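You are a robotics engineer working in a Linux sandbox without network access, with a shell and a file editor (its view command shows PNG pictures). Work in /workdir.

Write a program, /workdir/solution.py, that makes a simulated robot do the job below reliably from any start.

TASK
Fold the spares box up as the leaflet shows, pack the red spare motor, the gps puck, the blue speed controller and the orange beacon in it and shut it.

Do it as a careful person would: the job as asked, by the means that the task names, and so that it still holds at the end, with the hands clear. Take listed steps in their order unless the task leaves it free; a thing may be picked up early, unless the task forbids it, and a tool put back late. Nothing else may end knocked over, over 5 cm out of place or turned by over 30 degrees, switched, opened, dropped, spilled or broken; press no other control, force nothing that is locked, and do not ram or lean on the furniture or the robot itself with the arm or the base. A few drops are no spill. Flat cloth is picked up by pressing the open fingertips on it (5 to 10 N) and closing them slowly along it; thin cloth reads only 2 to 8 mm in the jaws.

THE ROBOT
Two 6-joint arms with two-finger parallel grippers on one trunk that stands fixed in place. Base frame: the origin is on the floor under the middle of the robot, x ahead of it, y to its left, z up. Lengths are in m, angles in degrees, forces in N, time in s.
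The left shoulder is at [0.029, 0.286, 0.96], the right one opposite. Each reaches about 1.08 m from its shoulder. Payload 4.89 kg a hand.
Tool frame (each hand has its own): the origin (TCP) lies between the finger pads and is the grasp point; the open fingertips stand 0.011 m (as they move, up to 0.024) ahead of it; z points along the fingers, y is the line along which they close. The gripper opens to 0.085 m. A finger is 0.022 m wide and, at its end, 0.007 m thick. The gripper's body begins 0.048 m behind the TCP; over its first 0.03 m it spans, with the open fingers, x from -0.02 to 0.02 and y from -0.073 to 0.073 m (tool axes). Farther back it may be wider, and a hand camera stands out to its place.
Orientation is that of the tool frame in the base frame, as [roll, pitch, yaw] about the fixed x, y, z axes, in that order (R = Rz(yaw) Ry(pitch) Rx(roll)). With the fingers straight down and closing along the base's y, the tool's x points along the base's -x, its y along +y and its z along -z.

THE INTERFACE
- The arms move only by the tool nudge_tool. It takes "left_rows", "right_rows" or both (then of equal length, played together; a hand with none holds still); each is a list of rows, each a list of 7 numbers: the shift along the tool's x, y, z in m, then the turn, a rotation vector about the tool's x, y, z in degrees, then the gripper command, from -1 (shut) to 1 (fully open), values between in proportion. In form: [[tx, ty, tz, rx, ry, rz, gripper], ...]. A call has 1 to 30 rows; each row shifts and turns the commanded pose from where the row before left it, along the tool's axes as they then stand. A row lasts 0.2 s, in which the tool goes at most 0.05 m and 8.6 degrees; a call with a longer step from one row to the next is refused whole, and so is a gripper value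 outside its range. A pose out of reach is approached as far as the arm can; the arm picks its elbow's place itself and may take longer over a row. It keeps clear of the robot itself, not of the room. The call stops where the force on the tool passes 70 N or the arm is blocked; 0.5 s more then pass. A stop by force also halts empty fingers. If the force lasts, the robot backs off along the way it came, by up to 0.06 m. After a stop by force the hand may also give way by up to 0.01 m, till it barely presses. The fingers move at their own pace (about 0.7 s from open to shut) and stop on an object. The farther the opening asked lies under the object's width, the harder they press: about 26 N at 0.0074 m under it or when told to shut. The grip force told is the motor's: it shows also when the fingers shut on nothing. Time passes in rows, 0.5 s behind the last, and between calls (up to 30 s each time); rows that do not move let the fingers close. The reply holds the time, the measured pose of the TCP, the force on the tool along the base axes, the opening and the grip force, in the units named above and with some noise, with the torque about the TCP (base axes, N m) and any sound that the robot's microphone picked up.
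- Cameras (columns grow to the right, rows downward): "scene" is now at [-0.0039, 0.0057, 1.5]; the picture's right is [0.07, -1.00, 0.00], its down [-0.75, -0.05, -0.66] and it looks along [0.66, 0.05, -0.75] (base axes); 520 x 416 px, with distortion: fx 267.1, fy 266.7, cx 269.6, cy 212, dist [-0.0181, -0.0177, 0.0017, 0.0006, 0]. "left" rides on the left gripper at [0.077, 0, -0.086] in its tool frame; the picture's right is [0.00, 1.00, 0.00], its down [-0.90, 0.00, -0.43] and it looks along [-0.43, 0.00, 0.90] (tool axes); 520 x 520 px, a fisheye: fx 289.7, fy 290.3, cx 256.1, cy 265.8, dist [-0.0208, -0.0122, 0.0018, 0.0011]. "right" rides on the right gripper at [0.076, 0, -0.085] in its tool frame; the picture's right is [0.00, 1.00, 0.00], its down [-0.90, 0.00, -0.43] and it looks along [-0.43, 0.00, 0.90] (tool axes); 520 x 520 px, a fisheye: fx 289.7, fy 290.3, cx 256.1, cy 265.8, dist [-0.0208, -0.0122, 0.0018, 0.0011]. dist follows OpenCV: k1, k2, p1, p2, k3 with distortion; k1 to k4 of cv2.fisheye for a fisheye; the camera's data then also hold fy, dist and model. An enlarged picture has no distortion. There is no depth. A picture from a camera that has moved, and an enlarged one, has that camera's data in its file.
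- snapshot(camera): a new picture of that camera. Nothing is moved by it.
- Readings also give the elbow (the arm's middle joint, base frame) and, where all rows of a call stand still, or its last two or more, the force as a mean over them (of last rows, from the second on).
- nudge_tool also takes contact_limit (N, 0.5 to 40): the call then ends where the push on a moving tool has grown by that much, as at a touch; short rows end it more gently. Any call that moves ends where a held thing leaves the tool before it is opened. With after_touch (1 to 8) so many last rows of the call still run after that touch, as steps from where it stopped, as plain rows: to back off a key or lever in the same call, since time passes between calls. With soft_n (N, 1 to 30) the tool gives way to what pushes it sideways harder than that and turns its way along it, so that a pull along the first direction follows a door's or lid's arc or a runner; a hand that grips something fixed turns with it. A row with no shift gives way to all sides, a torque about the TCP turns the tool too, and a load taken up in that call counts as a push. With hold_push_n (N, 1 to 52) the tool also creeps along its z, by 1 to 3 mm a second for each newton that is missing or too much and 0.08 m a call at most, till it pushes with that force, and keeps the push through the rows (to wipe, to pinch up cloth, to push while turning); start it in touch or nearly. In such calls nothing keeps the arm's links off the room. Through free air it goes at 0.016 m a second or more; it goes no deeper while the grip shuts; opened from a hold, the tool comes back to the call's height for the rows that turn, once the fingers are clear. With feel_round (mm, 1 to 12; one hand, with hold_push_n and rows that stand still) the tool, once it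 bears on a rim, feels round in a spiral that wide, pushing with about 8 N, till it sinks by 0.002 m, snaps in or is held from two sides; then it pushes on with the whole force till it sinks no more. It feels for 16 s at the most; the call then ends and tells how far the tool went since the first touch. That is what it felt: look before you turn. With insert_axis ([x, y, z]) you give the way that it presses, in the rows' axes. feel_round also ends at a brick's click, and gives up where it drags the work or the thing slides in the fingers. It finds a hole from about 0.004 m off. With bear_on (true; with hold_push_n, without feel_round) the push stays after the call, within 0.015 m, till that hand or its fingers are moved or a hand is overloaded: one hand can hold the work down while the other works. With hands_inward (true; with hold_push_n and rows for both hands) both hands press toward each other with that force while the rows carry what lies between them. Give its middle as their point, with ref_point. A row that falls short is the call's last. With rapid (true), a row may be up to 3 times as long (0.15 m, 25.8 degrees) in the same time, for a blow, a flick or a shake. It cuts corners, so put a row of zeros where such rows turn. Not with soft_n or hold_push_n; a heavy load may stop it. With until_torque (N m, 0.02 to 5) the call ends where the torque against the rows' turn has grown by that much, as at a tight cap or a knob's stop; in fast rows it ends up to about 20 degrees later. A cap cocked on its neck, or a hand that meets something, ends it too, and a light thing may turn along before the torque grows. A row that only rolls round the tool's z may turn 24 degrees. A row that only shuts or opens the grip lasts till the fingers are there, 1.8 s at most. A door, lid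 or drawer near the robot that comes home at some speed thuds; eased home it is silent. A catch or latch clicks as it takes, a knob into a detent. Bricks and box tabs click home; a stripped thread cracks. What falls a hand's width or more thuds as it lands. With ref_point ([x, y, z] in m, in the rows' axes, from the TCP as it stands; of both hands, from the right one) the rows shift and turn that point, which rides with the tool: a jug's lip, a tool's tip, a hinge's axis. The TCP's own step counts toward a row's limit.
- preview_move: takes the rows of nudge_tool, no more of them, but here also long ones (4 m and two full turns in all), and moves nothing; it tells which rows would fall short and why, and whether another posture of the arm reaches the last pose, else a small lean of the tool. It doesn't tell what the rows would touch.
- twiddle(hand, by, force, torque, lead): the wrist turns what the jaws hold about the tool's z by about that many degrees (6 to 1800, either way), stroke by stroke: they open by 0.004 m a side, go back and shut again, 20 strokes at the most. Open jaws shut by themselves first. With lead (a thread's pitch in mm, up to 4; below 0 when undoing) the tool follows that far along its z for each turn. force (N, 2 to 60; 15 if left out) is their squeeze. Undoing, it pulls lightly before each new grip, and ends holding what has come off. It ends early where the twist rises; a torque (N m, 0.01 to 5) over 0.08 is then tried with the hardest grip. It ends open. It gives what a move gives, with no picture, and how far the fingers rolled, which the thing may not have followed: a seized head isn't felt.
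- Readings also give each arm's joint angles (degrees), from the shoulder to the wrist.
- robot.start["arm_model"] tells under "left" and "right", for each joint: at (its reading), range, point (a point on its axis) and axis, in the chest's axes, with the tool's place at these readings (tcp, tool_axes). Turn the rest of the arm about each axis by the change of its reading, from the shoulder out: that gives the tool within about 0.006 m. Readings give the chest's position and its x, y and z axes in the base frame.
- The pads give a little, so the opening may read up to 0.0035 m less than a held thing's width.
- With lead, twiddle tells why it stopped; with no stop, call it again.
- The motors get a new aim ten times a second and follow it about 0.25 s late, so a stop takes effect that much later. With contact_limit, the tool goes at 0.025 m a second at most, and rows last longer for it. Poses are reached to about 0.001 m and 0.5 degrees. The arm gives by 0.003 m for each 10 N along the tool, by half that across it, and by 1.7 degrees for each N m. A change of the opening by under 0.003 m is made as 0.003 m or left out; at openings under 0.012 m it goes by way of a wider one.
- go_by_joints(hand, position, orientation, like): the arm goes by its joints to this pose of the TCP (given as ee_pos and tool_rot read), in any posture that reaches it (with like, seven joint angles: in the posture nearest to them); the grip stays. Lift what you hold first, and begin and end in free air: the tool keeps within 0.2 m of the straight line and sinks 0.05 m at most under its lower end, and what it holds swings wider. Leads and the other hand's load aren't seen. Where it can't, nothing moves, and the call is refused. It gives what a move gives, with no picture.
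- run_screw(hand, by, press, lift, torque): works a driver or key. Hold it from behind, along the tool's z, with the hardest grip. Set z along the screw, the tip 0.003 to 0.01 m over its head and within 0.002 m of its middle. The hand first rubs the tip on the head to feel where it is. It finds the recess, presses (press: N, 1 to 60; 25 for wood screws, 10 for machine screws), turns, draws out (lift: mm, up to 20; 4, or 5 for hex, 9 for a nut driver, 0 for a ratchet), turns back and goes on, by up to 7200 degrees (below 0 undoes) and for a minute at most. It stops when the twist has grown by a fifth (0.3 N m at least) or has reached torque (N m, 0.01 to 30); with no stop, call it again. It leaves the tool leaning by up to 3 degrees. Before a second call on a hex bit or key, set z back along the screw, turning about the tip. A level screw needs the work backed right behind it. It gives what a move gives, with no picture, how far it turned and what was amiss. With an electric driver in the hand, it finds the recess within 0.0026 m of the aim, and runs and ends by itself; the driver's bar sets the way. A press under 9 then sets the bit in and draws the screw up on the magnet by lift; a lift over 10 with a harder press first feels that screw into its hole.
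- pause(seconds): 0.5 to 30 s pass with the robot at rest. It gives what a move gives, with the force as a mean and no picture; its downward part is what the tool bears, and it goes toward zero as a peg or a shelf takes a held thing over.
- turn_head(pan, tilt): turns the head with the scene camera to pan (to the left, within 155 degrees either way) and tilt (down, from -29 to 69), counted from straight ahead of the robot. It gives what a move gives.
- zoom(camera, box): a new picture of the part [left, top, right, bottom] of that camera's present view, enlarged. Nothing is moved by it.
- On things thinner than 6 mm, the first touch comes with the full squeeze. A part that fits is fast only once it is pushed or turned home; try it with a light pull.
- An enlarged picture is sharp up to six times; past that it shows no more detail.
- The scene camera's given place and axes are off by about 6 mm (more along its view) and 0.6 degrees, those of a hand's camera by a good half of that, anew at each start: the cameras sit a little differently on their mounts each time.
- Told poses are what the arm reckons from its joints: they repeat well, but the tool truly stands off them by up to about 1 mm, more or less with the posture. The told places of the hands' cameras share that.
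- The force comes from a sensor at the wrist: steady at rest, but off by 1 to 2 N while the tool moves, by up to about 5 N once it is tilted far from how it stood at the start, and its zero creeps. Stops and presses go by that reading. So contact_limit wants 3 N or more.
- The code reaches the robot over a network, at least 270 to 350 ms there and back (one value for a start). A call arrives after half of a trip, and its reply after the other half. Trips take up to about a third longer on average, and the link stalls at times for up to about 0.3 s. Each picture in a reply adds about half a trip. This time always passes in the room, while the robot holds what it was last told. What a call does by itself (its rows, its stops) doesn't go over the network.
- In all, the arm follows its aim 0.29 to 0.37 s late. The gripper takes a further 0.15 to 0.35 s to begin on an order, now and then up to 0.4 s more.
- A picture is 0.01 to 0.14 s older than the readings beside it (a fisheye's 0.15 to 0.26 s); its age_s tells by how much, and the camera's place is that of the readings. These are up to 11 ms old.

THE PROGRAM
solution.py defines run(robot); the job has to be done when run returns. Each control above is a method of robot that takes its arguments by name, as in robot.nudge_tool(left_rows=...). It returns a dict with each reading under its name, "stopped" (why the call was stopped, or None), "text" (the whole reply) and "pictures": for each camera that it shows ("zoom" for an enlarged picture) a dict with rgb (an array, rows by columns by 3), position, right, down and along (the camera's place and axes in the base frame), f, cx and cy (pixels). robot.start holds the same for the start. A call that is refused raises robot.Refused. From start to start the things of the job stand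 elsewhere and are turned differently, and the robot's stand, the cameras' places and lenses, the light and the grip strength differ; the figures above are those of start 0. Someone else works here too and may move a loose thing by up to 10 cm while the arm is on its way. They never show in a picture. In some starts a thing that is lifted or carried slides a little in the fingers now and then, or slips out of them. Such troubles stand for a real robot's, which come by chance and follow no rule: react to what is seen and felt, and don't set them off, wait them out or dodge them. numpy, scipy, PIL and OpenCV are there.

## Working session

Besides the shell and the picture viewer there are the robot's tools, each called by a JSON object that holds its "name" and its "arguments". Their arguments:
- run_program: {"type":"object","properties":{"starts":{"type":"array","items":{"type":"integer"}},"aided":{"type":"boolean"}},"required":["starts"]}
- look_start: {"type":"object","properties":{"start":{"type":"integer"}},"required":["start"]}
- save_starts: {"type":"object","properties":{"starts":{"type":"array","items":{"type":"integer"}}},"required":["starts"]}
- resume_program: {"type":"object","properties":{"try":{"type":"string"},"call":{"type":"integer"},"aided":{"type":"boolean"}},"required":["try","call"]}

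Start 0 reads:
t: 0.0
left_ee_pos: [0.5334, 0.172, 1.0491]
left_tool_rot: [-180.0, 0.0, -179.9]
left_contact_force: [0.0, 0.0, 0.0]
left_torque: [0.0, 0.0, 0.0]
left_gripper_width: 0.0852
left_gripper_force: 0.0
left_joint angles: [13.1, 4.9, 0.0, 98.7, 103.6, 90.0, 13.2]
left_elbow: [0.0939, 0.405, 1.383]
right_ee_pos: [0.6777, -0.3838, 1.0548]
right_tool_rot: [179.8, -0.1, 179.8]
right_contact_force: [0.0, 0.0, 0.0]
right_torque: [0.0, 0.0, 0.0]
right_gripper_width: 0.0852
right_gripper_force: 0.1
right_joint angles: [-9.2, 16.3, 0.0, 84.2, 100.3, 89.8, -9.1]
right_elbow: [0.179, -0.432, 1.368]
chest position: [-0.0001, -0.0001, 0.96]
chest axes: [[1.0, 0.0, 0.0], [0.0, 1.0, 0.0], [0.0, 0.0, 1.0]]
head pan, tilt: [4.0, 48.4]
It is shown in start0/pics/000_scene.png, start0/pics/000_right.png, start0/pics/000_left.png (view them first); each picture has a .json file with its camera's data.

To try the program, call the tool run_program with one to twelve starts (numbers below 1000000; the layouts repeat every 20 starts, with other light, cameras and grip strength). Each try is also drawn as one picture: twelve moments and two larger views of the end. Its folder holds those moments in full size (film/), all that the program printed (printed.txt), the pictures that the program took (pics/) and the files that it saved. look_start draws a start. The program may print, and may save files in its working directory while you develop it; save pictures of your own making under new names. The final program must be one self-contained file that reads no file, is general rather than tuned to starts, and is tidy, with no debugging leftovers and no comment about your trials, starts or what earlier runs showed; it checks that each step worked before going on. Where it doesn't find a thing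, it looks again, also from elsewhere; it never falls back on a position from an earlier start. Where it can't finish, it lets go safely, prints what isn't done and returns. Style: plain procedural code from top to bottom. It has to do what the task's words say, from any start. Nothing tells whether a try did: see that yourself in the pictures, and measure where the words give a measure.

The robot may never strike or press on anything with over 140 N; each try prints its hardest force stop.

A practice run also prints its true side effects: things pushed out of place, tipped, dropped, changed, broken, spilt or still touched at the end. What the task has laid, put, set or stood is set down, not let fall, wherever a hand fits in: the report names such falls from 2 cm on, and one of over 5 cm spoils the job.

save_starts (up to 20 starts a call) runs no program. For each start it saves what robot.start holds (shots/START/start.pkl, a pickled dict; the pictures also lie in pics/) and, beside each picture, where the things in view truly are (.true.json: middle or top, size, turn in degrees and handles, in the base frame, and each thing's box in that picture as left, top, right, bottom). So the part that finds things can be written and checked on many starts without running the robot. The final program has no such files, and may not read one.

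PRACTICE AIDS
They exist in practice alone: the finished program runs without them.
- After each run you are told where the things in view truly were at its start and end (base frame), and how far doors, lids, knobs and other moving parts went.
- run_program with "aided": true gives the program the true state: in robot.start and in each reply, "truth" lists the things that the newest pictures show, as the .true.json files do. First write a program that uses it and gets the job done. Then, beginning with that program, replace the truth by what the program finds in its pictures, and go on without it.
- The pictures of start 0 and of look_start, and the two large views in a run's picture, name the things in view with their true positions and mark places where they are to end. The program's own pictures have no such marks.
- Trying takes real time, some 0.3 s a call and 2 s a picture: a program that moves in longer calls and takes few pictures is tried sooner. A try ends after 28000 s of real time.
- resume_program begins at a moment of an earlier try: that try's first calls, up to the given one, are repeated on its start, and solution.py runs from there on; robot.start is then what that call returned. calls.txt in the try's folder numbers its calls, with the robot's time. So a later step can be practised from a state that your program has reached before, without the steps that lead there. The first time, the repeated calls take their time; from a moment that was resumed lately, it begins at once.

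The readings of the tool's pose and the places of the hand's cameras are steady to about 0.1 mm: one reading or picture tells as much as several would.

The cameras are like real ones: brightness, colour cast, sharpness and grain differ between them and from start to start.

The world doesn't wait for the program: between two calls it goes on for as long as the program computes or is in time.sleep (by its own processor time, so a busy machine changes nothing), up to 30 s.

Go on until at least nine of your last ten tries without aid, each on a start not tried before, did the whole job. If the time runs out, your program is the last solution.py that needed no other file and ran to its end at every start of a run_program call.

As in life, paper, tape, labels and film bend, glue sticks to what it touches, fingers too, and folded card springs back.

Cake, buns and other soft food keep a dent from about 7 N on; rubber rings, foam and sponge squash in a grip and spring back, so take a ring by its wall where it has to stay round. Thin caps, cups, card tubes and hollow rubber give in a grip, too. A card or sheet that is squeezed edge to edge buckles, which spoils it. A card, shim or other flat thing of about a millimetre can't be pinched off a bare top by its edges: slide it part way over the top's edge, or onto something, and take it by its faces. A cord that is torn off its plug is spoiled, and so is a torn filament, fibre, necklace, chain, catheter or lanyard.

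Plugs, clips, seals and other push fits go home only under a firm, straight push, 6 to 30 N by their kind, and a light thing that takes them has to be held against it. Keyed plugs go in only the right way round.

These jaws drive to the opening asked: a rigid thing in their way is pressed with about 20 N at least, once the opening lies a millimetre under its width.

```bash
cd /workdir; ls -laR . | head -50; cat start0/pics/*.json; nproc; free -g; python3 -c "import cv2, scipy, numpy; print(cv2.__version__, scipy.__version__, numpy.__version__)"
```

```text
.:
total 16
drwxr-xr-x  4 agent agent 4096 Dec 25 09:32 .
drwxr-xr-x 22 root  root  4096 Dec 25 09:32 ..
drwxr-xr-x  2 agent agent 4096 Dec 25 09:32 pics
drwxr-xr-x  3 agent agent 4096 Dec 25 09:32 start0

./pics:
total 8
drwxr-xr-x 2 agent agent 4096 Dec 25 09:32 .
drwxr-xr-x 4 agent agent 4096 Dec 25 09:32 ..

./start0:
total 12
drwxr-xr-x 3 agent agent 4096 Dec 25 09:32 .
drwxr-xr-x 4 agent agent 4096 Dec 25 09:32 ..
drwxr-xr-x 2 agent agent 4096 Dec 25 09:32 pics

./start0/pics:
total 1076
drwxr-xr-x 2 agent agent   4096 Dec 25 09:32 .
drwxr-xr-x 3 agent agent   4096 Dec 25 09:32 ..
-rw-r--r-- 1 agent agent    269 Jan  1  1970 000_left.json
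-rw-r--r-- 1 agent agent 408203 Jan  1  1970 000_left.png
-rw-r--r-- 1 agent agent    273 Jan  1  1970 000_right.json
-rw-r--r-- 1 agent agent 352342 Jan  1  1970 000_right.png
-rw-r--r-- 1 agent agent    275 Jan  1  1970 000_scene.json
-rw-r--r-- 1 agent agent 314615 Jan  1  1970 000_scene.png
{"position": [0.4572, 0.1728, 1.1347], "right": [-0.0002, 1.0, 0.0002], "down": [0.9028, 0.0, 0.4301], "along": [0.4301, 0.0003, -0.9028], "f": 289.7, "cx": 256.1, "cy": 265.8, "fy": 290.3, "dist": [-0.0208, -0.0122, 0.0018, 0.0011], "model": "fisheye", "age_s": 0.237}{"position": [0.6029, -0.3846, 1.1394], "right": [0.0039, 1.0, 0.0047], "down": [0.9032, -0.0055, 0.4291], "along": [0.4291, 0.0025, -0.9032], "f": 289.7, "cx": 256.1, "cy": 265.8, "fy": 290.3, "dist": [-0.0208, -0.0122, 0.0018, 0.0011], "model": "fisheye", "age_s": 0.194}{"position": [-0.0039, 0.0057, 1.5], "right": [0.0694, -0.9976, 0.0], "down": [-0.7457, -0.0519, -0.6642], "along": [0.6626, 0.0461, -0.7475], "f": 267.1, "cx": 269.6, "cy": 212.0, "fy": 266.7, "dist": [-0.0181, -0.0177, 0.0017, 0.0006, 0], "model": "radial", "age_s": 0.019}2
               total        used        free      shared  buff/cache   available
Mem:               3           0           3           0           0           3
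Swap:              0           0           0
4.12.0 1.16.1 2.3.5
```

View /workdir/start0/pics/000_scene.png

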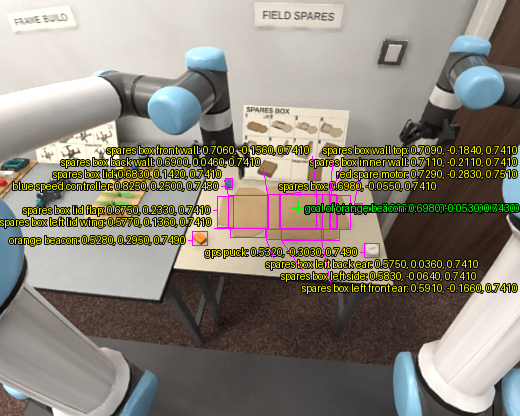

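View /workdir/start0/pics/000_right.png

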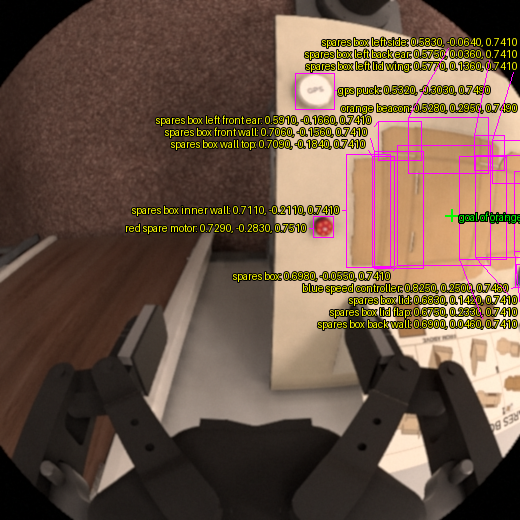

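View /workdir/start0/pics/000_left.png

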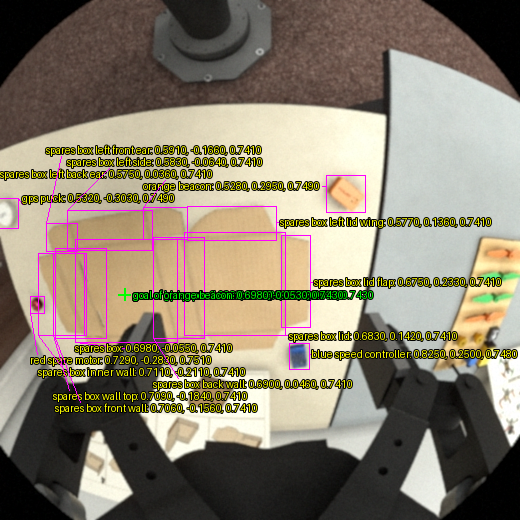

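{"name": "save_starts", "arguments": {"starts": [0,1,2,3,4,5,6,7,8,9,10,11,12,13,14,15,16,17,18,19]}}

```text
shots/0: start.pkl, pics/000_scene.true.json, pics/000_right.true.json, pics/000_left.true.json
shots/1: start.pkl, pics/000_scene.true.json, pics/000_right.true.json, pics/000_left.true.json
shots/2: start.pkl, pics/000_scene.true.json, pics/000_right.true.json, pics/000_left.true.json
shots/3: start.pkl, pics/000_scene.true.json, pics/000_right.true.json, pics/000_left.true.json
shots/4: start.pkl, pics/000_scene.true.json, pics/000_right.true.json, pics/000_left.true.json
shots/5: start.pkl, pics/000_scene.true.json, pics/000_right.true.json, pics/000_left.true.json
shots/6: start.pkl, pics/000_scene.true.json, pics/000_right.true.json, pics/000_left.true.json
shots/7: start.pkl, pics/000_scene.true.json, pics/000_right.true.json, pics/000_left.true.json
shots/8: start.pkl, pics/000_scene.true.json, pics/000_right.true.json, pics/000_left.true.json
shots/9: start.pkl, pics/000_scene.true.json, pics/000_right.true.json, pics/000_left.true.json
shots/10: start.pkl, pics/000_scene.true.json, pics/000_right.true.json, pics/000_left.true.json
shots/11: start.pkl, pics/000_scene.true.json, pics/000_right.true.json, pics/000_left.true.json
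shots/12: start.pkl, pics/000_scene.true.json, pics/000_right.true.json, pics/000_left.true.json
shots/13: start.pkl, pics/000_scene.true.json, pics/000_right.true.json, pics/000_left.true.json
shots/14: start.pkl, pics/000_scene.true.json, pics/000_right.true.json, pics/000_left.true.json
shots/15: start.pkl, pics/000_scene.true.json, pics/000_right.true.json, pics/000_left.true.json
shots/16: start.pkl, pics/000_scene.true.json, pics/000_right.true.json, pics/000_left.true.json
shots/17: start.pkl, pics/000_scene.true.json, pics/000_right.true.json, pics/000_left.true.json
shots/18: start.pkl, pics/000_scene.true.json, pics/000_right.true.json, pics/000_left.true.json
shots/19: start.pkl, pics/000_scene.true.json, pics/000_right.true.json, pics/000_left.true.json
```

```bash
cd /workdir; ls -R shots/0; cat shots/0/pics/000_scene.true.json; echo; python3 -c "
import pickle
d=pickle.load(open('shots/0/start.pkl','rb'))
for k,v in d.items():
    if k=='pictures':
        for c,p in v.items(): print(c,{kk:(vv if kk!='rgb' else vv.shape) for kk,vv in p.items()})
    else: print(k,':',v)
"
```

```text
shots/0:
pics
start.pkl

shots/0/pics:
000_left.json
000_left.png
000_left.true.json
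000_right.json
000_right.png
000_right.true.json
000_scene.json
000_scene.png
000_scene.true.json
{"time_s": 0.0, "things": [{"name": "spares box", "centre": [0.698, -0.055, 0.741], "size": [0.183, 0.153, 0.003], "yaw": 5.0, "tilt": 0, "foot_top_z": [0.74, 0.743], "box": [279, 194, 322, 229]}, {"name": "red spare motor", "centre": [0.729, -0.283, 0.751], "size": [0.028, 0.028, 0.022], "yaw": 52.0, "tilt": 0, "foot_top_z": [0.74, 0.762], "box": [354, 203, 362, 211]}, {"name": "spares box inside", "top": [0.698, -0.053, 0.743], "size": [0.156, 0.116], "yaw": 5.0}, {"name": "gps puck", "centre": [0.532, -0.303, 0.749], "size": [0.048, 0.048, 0.018], "yaw": 104.0, "tilt": 0, "foot_top_z": [0.74, 0.757], "box": [364, 243, 379, 257]}, {"name": "blue speed controller", "centre": [0.825, 0.25, 0.748], "size": [0.052, 0.028, 0.017], "yaw": 11.0, "tilt": 0, "foot_top_z": [0.74, 0.757], "box": [225, 178, 232, 189]}, {"name": "orange beacon", "centre": [0.528, 0.295, 0.749], "size": [0.044, 0.03, 0.018], "yaw": 56.0, "tilt": 0, "foot_top_z": [0.74, 0.758], "box": [192, 231, 207, 245]}, {"name": "spares box left lid wing", "centre": [0.577, 0.136, 0.741], "handles": [[0.562, 0.147, 0.741]], "moves": "turns", "axis": [-0.08, 1.0, 0.0], "pivot": [0.596, 0.135, 0.741], "now": 0.0, "shut_open": [90.0, 0.0], "box": [230, 228, 265, 237]}, {"name": "spares box left back ear", "centre": [0.575, 0.036, 0.741], "handles": [[0.583, 0.058, 0.741]], "moves": "turns", "axis": [1.0, 0.08, 0.0], "pivot": [0.576, 0.009, 0.741], "now": 0.0, "shut_open": [90.0, 0.0], "box": [266, 229, 281, 239]}, {"name": "spares box lid", "centre": [0.683, 0.142, 0.741], "moves": "turns", "axis": [1.0, 0.08, 0.0], "pivot": [0.688, 0.07, 0.741], "now": 0.0, "shut_open": [90.0, 0.0], "box": [228, 195, 268, 228]}, {"name":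 "spares box lid flap", "centre": [0.675, 0.233, 0.741], "handles": [[0.674, 0.246, 0.741]], "moves": "turns", "axis": [1.0, 0.08, 0.0], "pivot": [0.677, 0.213, 0.741], "now": 0.0, "shut_open": [90.0, 0.0], "box": [217, 196, 233, 227]}, {"name": "spares box inner wall", "centre": [0.711, -0.211, 0.741], "handles": [[0.712, -0.227, 0.741]], "moves": "turns", "axis": [-1.0, -0.08, 0.0], "pivot": [0.709, -0.187, 0.741], "now": 0.0, "shut_open": [90.0, 0.0], "box": [330, 195, 350, 229]}, {"name": "spares box back wall", "centre": [0.69, 0.046, 0.741], "moves": "turns", "axis": [1.0, 0.08, 0.0], "pivot": [0.692, 0.022, 0.741], "now": -0.0, "shut_open": [90.0, 0.0], "box": [267, 194, 280, 229]}, {"name": "spares box wall top", "centre": [0.709, -0.184, 0.741], "moves": "turns", "axis": [-1.0, -0.08, 0.0], "pivot": [0.708, -0.18, 0.741], "now": -0.0, "shut_open": [90.0, 0.0], "box": [329, 195, 337, 228]}, {"name": "spares box front wall", "centre": [0.706, -0.156, 0.741], "moves": "turns", "axis": [-1.0, -0.08, 0.0], "pivot": [0.704, -0.131, 0.741], "now": -0.0, "shut_open": [90.0, 0.0], "box": [316, 194, 336, 229]}, {"name": "spares box left side", "centre": [0.583, -0.064, 0.741], "moves": "turns", "axis": [-0.08, 1.0, 0.0], "pivot": [0.607, -0.062, 0.741], "now": 0.0, "shut_open": [90.0, 0.0], "box": [281, 228, 323, 240]}, {"name": "spares box left front ear", "centre": [0.591, -0.166, 0.741], "handles": [[0.603, -0.188, 0.741]], "moves": "turns", "axis": [-1.0, -0.08, 0.0], "pivot": [0.588, -0.137, 0.741], "now": -0.0, "shut_open": [90.0, 0.0], "box": [321, 229, 339, 240]}]}
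stopped : None
text : t: 0.0
left_ee_pos: [0.5334, 0.172, 1.0491]
left_tool_rot: [-180.0, 0.0, -179.9]
left_contact_force: [0.0, 0.0, 0.0]
left_torque: [0.0, 0.0, 0.0]
left_gripper_width: 0.0852
left_gripper_force: 0.0
left_joint angles: [13.1, 4.9, 0.0, 98.7, 103.6, 90.0, 13.2]
left_elbow: [0.0939, 0.405, 1.383]
right_ee_pos: [0.6777, -0.3838, 1.0548]
right_tool_rot: [179.8, -0.1, 179.8]
right_contact_force: [0.0, 0.0, 0.0]
right_torque: [0.0, 0.0, 0.0]
right_gripper_width: 0.0852
right_gripper_force: 0.1
right_joint angles: [-9.2, 16.3, 0.0, 84.2, 100.3, 89.8, -9.1]
right_elbow: [0.179, -0.432, 1.368]
chest position: [-0.0001, -0.0001, 0.96]
chest axes: [[1.0, 0.0, 0.0], [0.0, 1.0, 0.0], [0.0, 0.0, 1.0]]
head pan, tilt: [4.0, 48.4]
t : 0.0
left_ee_pos : [0.5334, 0.172, 1.0491]
left_tool_rot : [-180.0, 0.0, -179.9]
left_contact_force : [0.0, 0.0, 0.0]
left_torque : [0.0, 0.0, 0.0]
left_gripper_width : 0.0852
left_gripper_force : 0.0
left_joint angles : [13.1, 4.9, 0.0, 98.7, 103.6, 90.0, 13.2]
left_elbow : [0.0939, 0.405, 1.383]
right_ee_pos : [0.6777, -0.3838, 1.0548]
right_tool_rot : [179.8, -0.1, 179.8]
right_contact_force : [0.0, 0.0, 0.0]
right_torque : [0.0, 0.0, 0.0]
right_gripper_width : 0.0852
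right_gripper_force : 0.1
right_joint angles : [-9.2, 16.3, 0.0, 84.2, 100.3, 89.8, -9.1]
right_elbow : [0.179, -0.432, 1.368]
chest position : [-0.0001, -0.0001, 0.96]
chest axes : [[1.0, 0.0, 0.0], [0.0, 1.0, 0.0], [0.0, 0.0, 1.0]]
head pan, tilt : [4.0, 48.4]
scene {'position': array([-0.0039,  0.0057,  1.5   ]), 'right': array([ 0.0694, -0.9976,  0.    ]), 'down': array([-0.7457, -0.0519, -0.6642]), 'along': array([ 0.6626,  0.0461, -0.7475]), 'f': 267.1, 'cx': 269.6, 'cy': 212.0, 'fy': 266.7, 'dist': array([-0.0181, -0.0177,  0.0017,  0.0006,  0.    ]), 'model': 'radial', 'age_s': 0.019, 'rgb': (416, 520, 3)}
right {'position': array([ 0.6029, -0.3846,  1.1394]), 'right': array([0.0039, 1.    , 0.0047]), 'down': array([ 0.9032, -0.0055,  0.4291]), 'along': array([ 0.4291,  0.0025, -0.9032]), 'f': 289.7, 'cx': 256.1, 'cy': 265.8, 'fy': 290.3, 'dist': array([-0.0208, -0.0122,  0.0018,  0.0011]), 'model': 'fisheye', 'age_s': 0.194, 'rgb': (520, 520, 3)}
left {'position': array([0.4572, 0.1728, 1.1347]), 'right': array([-2.e-04,  1.e+00,  2.e-04]), 'down': array([0.9028, 0.    , 0.4301]), 'along': array([ 4.301e-01,  3.000e-04, -9.028e-01]), 'f': 289.7, 'cx': 256.1, 'cy': 265.8, 'fy': 290.3, 'dist': array([-0.0208, -0.0122,  0.0018,  0.0011]), 'model': 'fisheye', 'age_s': 0.237, 'rgb': (520, 520, 3)}
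arm_model : {'left': {'at': [13.11, 4.92, 0.0, 98.71, 103.61, 89.96, 13.17], 'range': [[-170.0, 170.0], [-95.0, 112.0], [0.0, 0.0], [2.0, 164.0], [-66.0, 273.0], [-170.0, 170.0], [-175.0, 175.0]], 'point': [[0.06, 0.42, 0.0], [0.0287, 0.2856, 0.0], [0.0287, 0.2856, 0.0], [0.0939, 0.4049, 0.4234], [0.465, 0.3185, 0.331], [0.4362, 0.1948, 0.331], [0.5335, 0.1721, 0.231]], 'axis': [[0.0, 0.0, -1.0], [0.2268, 0.974, 0.0], [0.0, 0.0, 0.0], [0.2268, 0.974, 0.0], [-0.2268, -0.974, 0.0], [0.974, -0.2268, -0.0004], [0.0005, 0.0006, 1.0]], 'slides': [False, False, False, False, False, False, False], 'tcp': [0.5334, 0.172, 0.0889], 'tool_axes': [[-1.0, -0.0012, 0.0005], [-0.0012, 1.0, -0.0006], [-0.0005, -0.0006, -1.0]]}, 'right': {'at': [-9.24, 16.26, 0.0, 84.15, 100.27, 89.8, -9.07], 'range': [[-170.0, 170.0], [-95.0, 112.0], [0.0, 0.0], [2.0, 164.0], [-66.0, 273.0], [-170.0, 170.0], [-175.0, 175.0]], 'point': [[0.06, -0.42, 0.0], [0.0822, -0.2838, 0.0], [0.0822, -0.2838, 0.0], [0.1786, -0.4322, 0.408], [0.5591, -0.4941, 0.3372], [0.5795, -0.3687, 0.3372], [0.678, -0.3844, 0.237]], 'axis': [[0.0, 0.0, 1.0], [0.1605, 0.987, 0.0], [0.0, 0.0, 0.0], [0.1605, 0.987, 0.0], [-0.1605, -0.987, 0.0], [-0.987, 0.1605, 0.0023], [-0.0018, 0.0038, -1.0]], 'slides': [False, False, False, False, False, False, False], 'tcp': [0.6778, -0.3839, 0.0949], 'tool_axes': [[-1.0, 0.0029, 0.0018], [0.0029, 1.0, 0.0038], [-0.0018, 0.0038, -1.0]]}}
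```

View /workdir/shots/0/pics/000_scene.png

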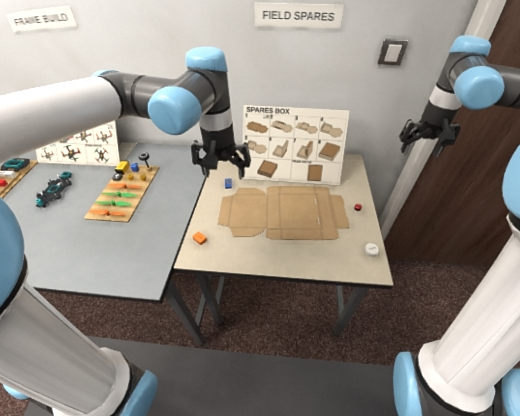

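```bash
cd /workdir; python3 -c "
from PIL import Image
W=Image.new('RGB',(5*400,4*320))
for i in range(20):
    im=Image.open(f'shots/{i}/pics/000_scene.png').crop((130,60,430,300)).resize((400,320),Image.LANCZOS)
    W.paste(im,((i%5)*400,(i//5)*320))
W.save('pics/all.png')
"
python3 - <<'E'
import json,glob
for i in range(20):
    T={}
    for c in ['scene','left','right']:
        for t in json.load(open(f'/workdir/shots/{i}/pics/000_{c}.true.json'))['things']: T[t['name']]=t
    b=T['spares box']
    print(i,b['centre'],b['size'],b['yaw'],T.get('spares box inside',{}).get('size'),'| lid',T['spares box lid']['centre'][:2], [ (n[:6],t['centre'][:2],t['yaw']) for n,t in T.items() if not n.startswith('spares box')])
print(list(T))
E
cat > solution.py <<'E'
import numpy as np
def run(robot):
    robot.zoom(camera="scene", box=[238,100,354,190])
    robot.zoom(camera="scene", box=[240,100,300,150])
    robot.zoom(camera="scene", box=[292,100,352,150])
    robot.zoom(camera="scene", box=[240,135,300,185])
    robot.zoom(camera="scene", box=[292,135,352,185])
    robot.zoom(camera="scene", box=[210,160,360,260])
E
```

```text
0 [0.698, -0.055, 0.741] [0.183, 0.153, 0.003] 5.0 [0.156, 0.116] | lid [0.683, 0.142] [('red sp', [0.729, -0.283], 52.0), ('gps pu', [0.532, -0.303], 104.0), ('blue s', [0.825, 0.25], 11.0), ('orange', [0.528, 0.295], 56.0)]
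1 [0.585, 0.008, 0.741] [0.183, 0.153, 0.003] 31.0 [0.156, 0.116] | lid [0.485, 0.178] [('red sp', [0.59, -0.287], -37.0), ('gps pu', [0.797, -0.193], 148.0), ('blue s', [0.829, 0.245], -18.0), ('orange', [0.745, 0.293], -22.0)]
2 [0.529, 0.071, 0.741] [0.183, 0.153, 0.003] -176.0 [0.156, 0.116] | lid [0.542, -0.126] [('red sp', [0.662, -0.229], 39.0), ('gps pu', [0.754, -0.094], -155.0), ('blue s', [0.755, 0.121], 7.0), ('orange', [0.639, 0.31], -103.0), ('gps ma', [0.827, 0.667], 90.0)]
3 [0.553, 0.031, 0.741] [0.183, 0.153, 0.003] -164.0 [0.156, 0.116] | lid [0.607, -0.159] [('red sp', [0.81, -0.299], -40.0), ('gps pu', [0.742, -0.266], 166.0), ('blue s', [0.525, 0.279], 13.0), ('orange', [0.698, 0.242], -92.0)]Traceback (most recent call last):
  File "<stdin>", line 7, in <module>
KeyError: 'spares box lid'
```

{"name": "run_program", "arguments": {"starts": [0]}}

```text
start 0: the program ran to its end; ended at 3 s after 6 calls; force stops 0; side effects: none; picture: runs/002_start0/film.png
truly, at the start (base frame, m): spares box middle [0.698, -0.055, 0.741], turned 5.0 degrees; red spare motor middle [0.729, -0.283, 0.751], turned 52.0 degrees; spares box inside top [0.698, -0.053, 0.743], turned 5.0 degrees; gps puck middle [0.532, -0.303, 0.749], turned 104.0 degrees; blue speed controller middle [0.825, 0.25, 0.748], turned 11.0 degrees; orange beacon middle [0.528, 0.295, 0.749], turned 56.0 degrees; spares box left lid wing middle [0.577, 0.136, 0.741], turned to 0.0 degrees (shut 90.0, open 0.0); spares box left back ear middle [0.575, 0.036, 0.741], turned to 0.0 degrees (shut 90.0, open 0.0); spares box lid middle [0.683, 0.142, 0.741], turned to 0.0 degrees (shut 90.0, open 0.0); spares box lid flap middle [0.675, 0.233, 0.741], turned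 to 0.0 degrees (shut 90.0, open 0.0); spares box inner wall middle [0.711, -0.211, 0.741], turned to 0.0 degrees (shut 90.0, open 0.0); spares box back wall middle [0.69, 0.046, 0.741], turned to -0.0 degrees (shut 90.0, open 0.0); spares box wall top middle [0.709, -0.184, 0.741], turned to -0.0 degrees (shut 90.0, open 0.0); spares box front wall middle [0.706, -0.156, 0.741], turned to -0.0 degrees (shut 90.0, open 0.0); spares box left side middle [0.583, -0.064, 0.741], turned to 0.0 degrees (shut 90.0, open 0.0); spares box left front ear middle [0.591, -0.166, 0.741], turned to -0.0 degrees (shut 90.0, open 0.0)
truly, at the end (base frame, m): spares box middle [0.698, -0.055, 0.741], turned 5.0 degrees; red spare motor middle [0.729, -0.283, 0.751], turned 52.0 degrees; spares box inside top [0.698, -0.053, 0.743], turned 5.0 degrees; gps puck middle [0.532, -0.303, 0.749], turned 104.0 degrees; blue speed controller middle [0.825, 0.25, 0.748], turned 11.0 degrees; orange beacon middle [0.528, 0.295, 0.749], turned 56.0 degrees; spares box left lid wing middle [0.577, 0.136, 0.741], turned to 0.0 degrees (shut 90.0, open 0.0); spares box left back ear middle [0.575, 0.036, 0.741], turned to 0.0 degrees (shut 90.0, open 0.0); spares box lid middle [0.683, 0.142, 0.741], turned to 0.0 degrees (shut 90.0, open 0.0); spares box lid flap middle [0.675, 0.233, 0.741], turned to 0.0 degrees (shut 90.0, open 0.0); spares box inner wall middle [0.711, -0.211, 0.741], turned to 0.0 degrees (shut 90.0, open 0.0); spares box back wall middle [0.69, 0.046, 0.741], turned to -0.0 degrees (shut 90.0, open 0.0); spares box wall top middle [0.709, -0.184, 0.741], turned to -0.0 degrees (shut 90.0, open 0.0); spares box front wall middle [0.706, -0.156, 0.741], turned to -0.0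 degrees (shut 90.0, open 0.0); spares box left side middle [0.583, -0.064, 0.741], turned to 0.0 degrees (shut 90.0, open 0.0); spares box left front ear middle [0.591, -0.166, 0.741], turned to -0.0 degrees (shut 90.0, open 0.0)
truly, parts that move: spares box left lid wing turns from 90 (shut) to 0 (open) degrees: 0 at the start, 0 to 0 on the way, 0 at the end; spares box left back ear turns from 90 (shut) to 0 (open) degrees: 0 at the start, 0 to 0 on the way, 0 at the end; spares box lid turns from 90 (shut) to 0 (open) degrees: 0 at the start, 0 to 0 on the way, 0 at the end; spares box lid flap turns from 90 (shut) to 0 (open) degrees: 0 at the start, 0 to 0 on the way, 0 at the end; spares box inner wall turns from 90 (shut) to 0 (open) degrees: 0 at the start, 0 to 0 on the way, 0 at the end; spares box back wall turns from 90 (shut) to 0 (open) degrees: -0 at the start, -0 to -0 on the way, -0 at the end; spares box wall top turns from 90 (shut) to 0 (open) degrees: -0 at the start, -0 to -0 on the way, -0 at the end; spares box front wall turns from 90 (shut) to 0 (open) degrees: -0 at the start, -0 to -0 on the way, -0 at the end
```

View /workdir/pics/all.png

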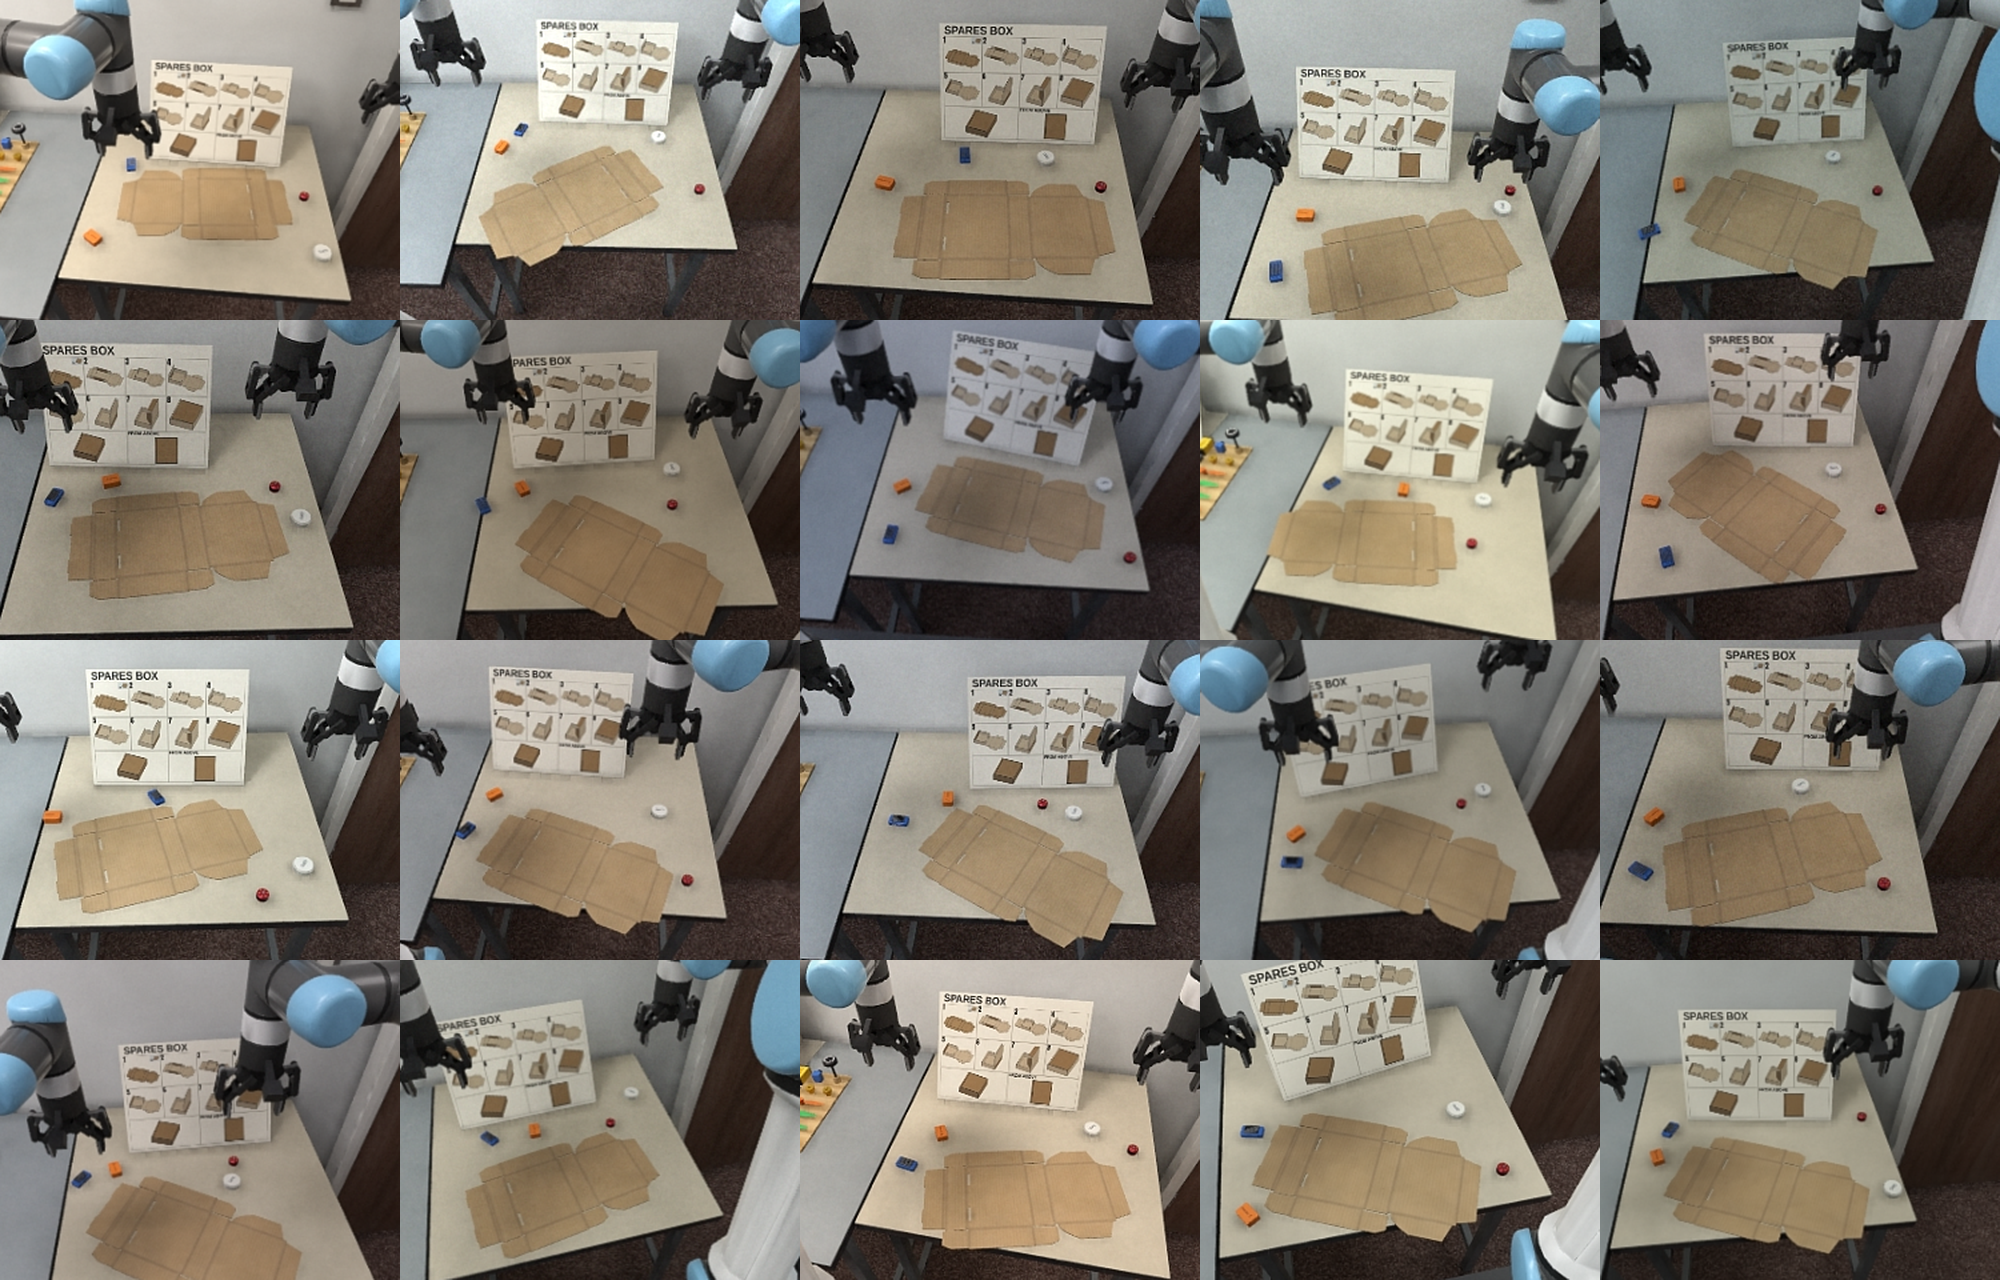

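```bash
cd /workdir; ls runs/002_start0 runs/002_start0/pics; cat runs/002_start0/calls.txt; cat runs/002_start0/pics/001*.json; python3 -c "
from PIL import Image
import glob
for f in sorted(glob.glob('runs/002_start0/pics/*.png')): print(f,Image.open(f).size)"
```

```text
runs/002_start0:
calls.txt
film
film.png
pics
printed.txt
solution.py

runs/002_start0/pics:
000_left.json
000_left.png
000_right.json
000_right.png
000_scene.json
000_scene.png
001_zoom.json
001_zoom.png
002_zoom.json
002_zoom.png
003_zoom.json
003_zoom.png
004_zoom.json
004_zoom.png
005_zoom.json
005_zoom.png
006_zoom.json
006_zoom.png
1 0.2 s zoom
2 0.7 s zoom
3 1.2 s zoom
4 1.8 s zoom
5 2.3 s zoom
6 2.9 s zoom
{"position": [-0.0039, 0.0057, 1.5], "right": [0.0694, -0.9976, 0.0], "down": [-0.7457, -0.0518, -0.6642], "along": [0.6626, 0.0461, -0.7475], "f": 1189.3, "cx": 141.7, "cy": 509.4, "age_s": 0.03}runs/002_start0/pics/000_left.png (520, 520)
runs/002_start0/pics/000_right.png (520, 520)
runs/002_start0/pics/000_scene.png (520, 416)
runs/002_start0/pics/001_zoom.png (520, 417)
runs/002_start0/pics/002_zoom.png (520, 417)
runs/002_start0/pics/003_zoom.png (520, 417)
runs/002_start0/pics/004_zoom.png (520, 417)
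runs/002_start0/pics/005_zoom.png (520, 417)
runs/002_start0/pics/006_zoom.png (520, 417)
```

```bash
cd /workdir; python3 -c "
from PIL import Image
W=Image.new('RGB',(1560,1251))
for k,i in enumerate([2,3,4,5]):
    W.paste(Image.open(f'runs/002_start0/pics/00{i}_zoom.png').resize((780,625),Image.LANCZOS),((k%2)*780,(k//2)*625))
W.save('pics/leaf.png')"
```

```text
(no output)
```

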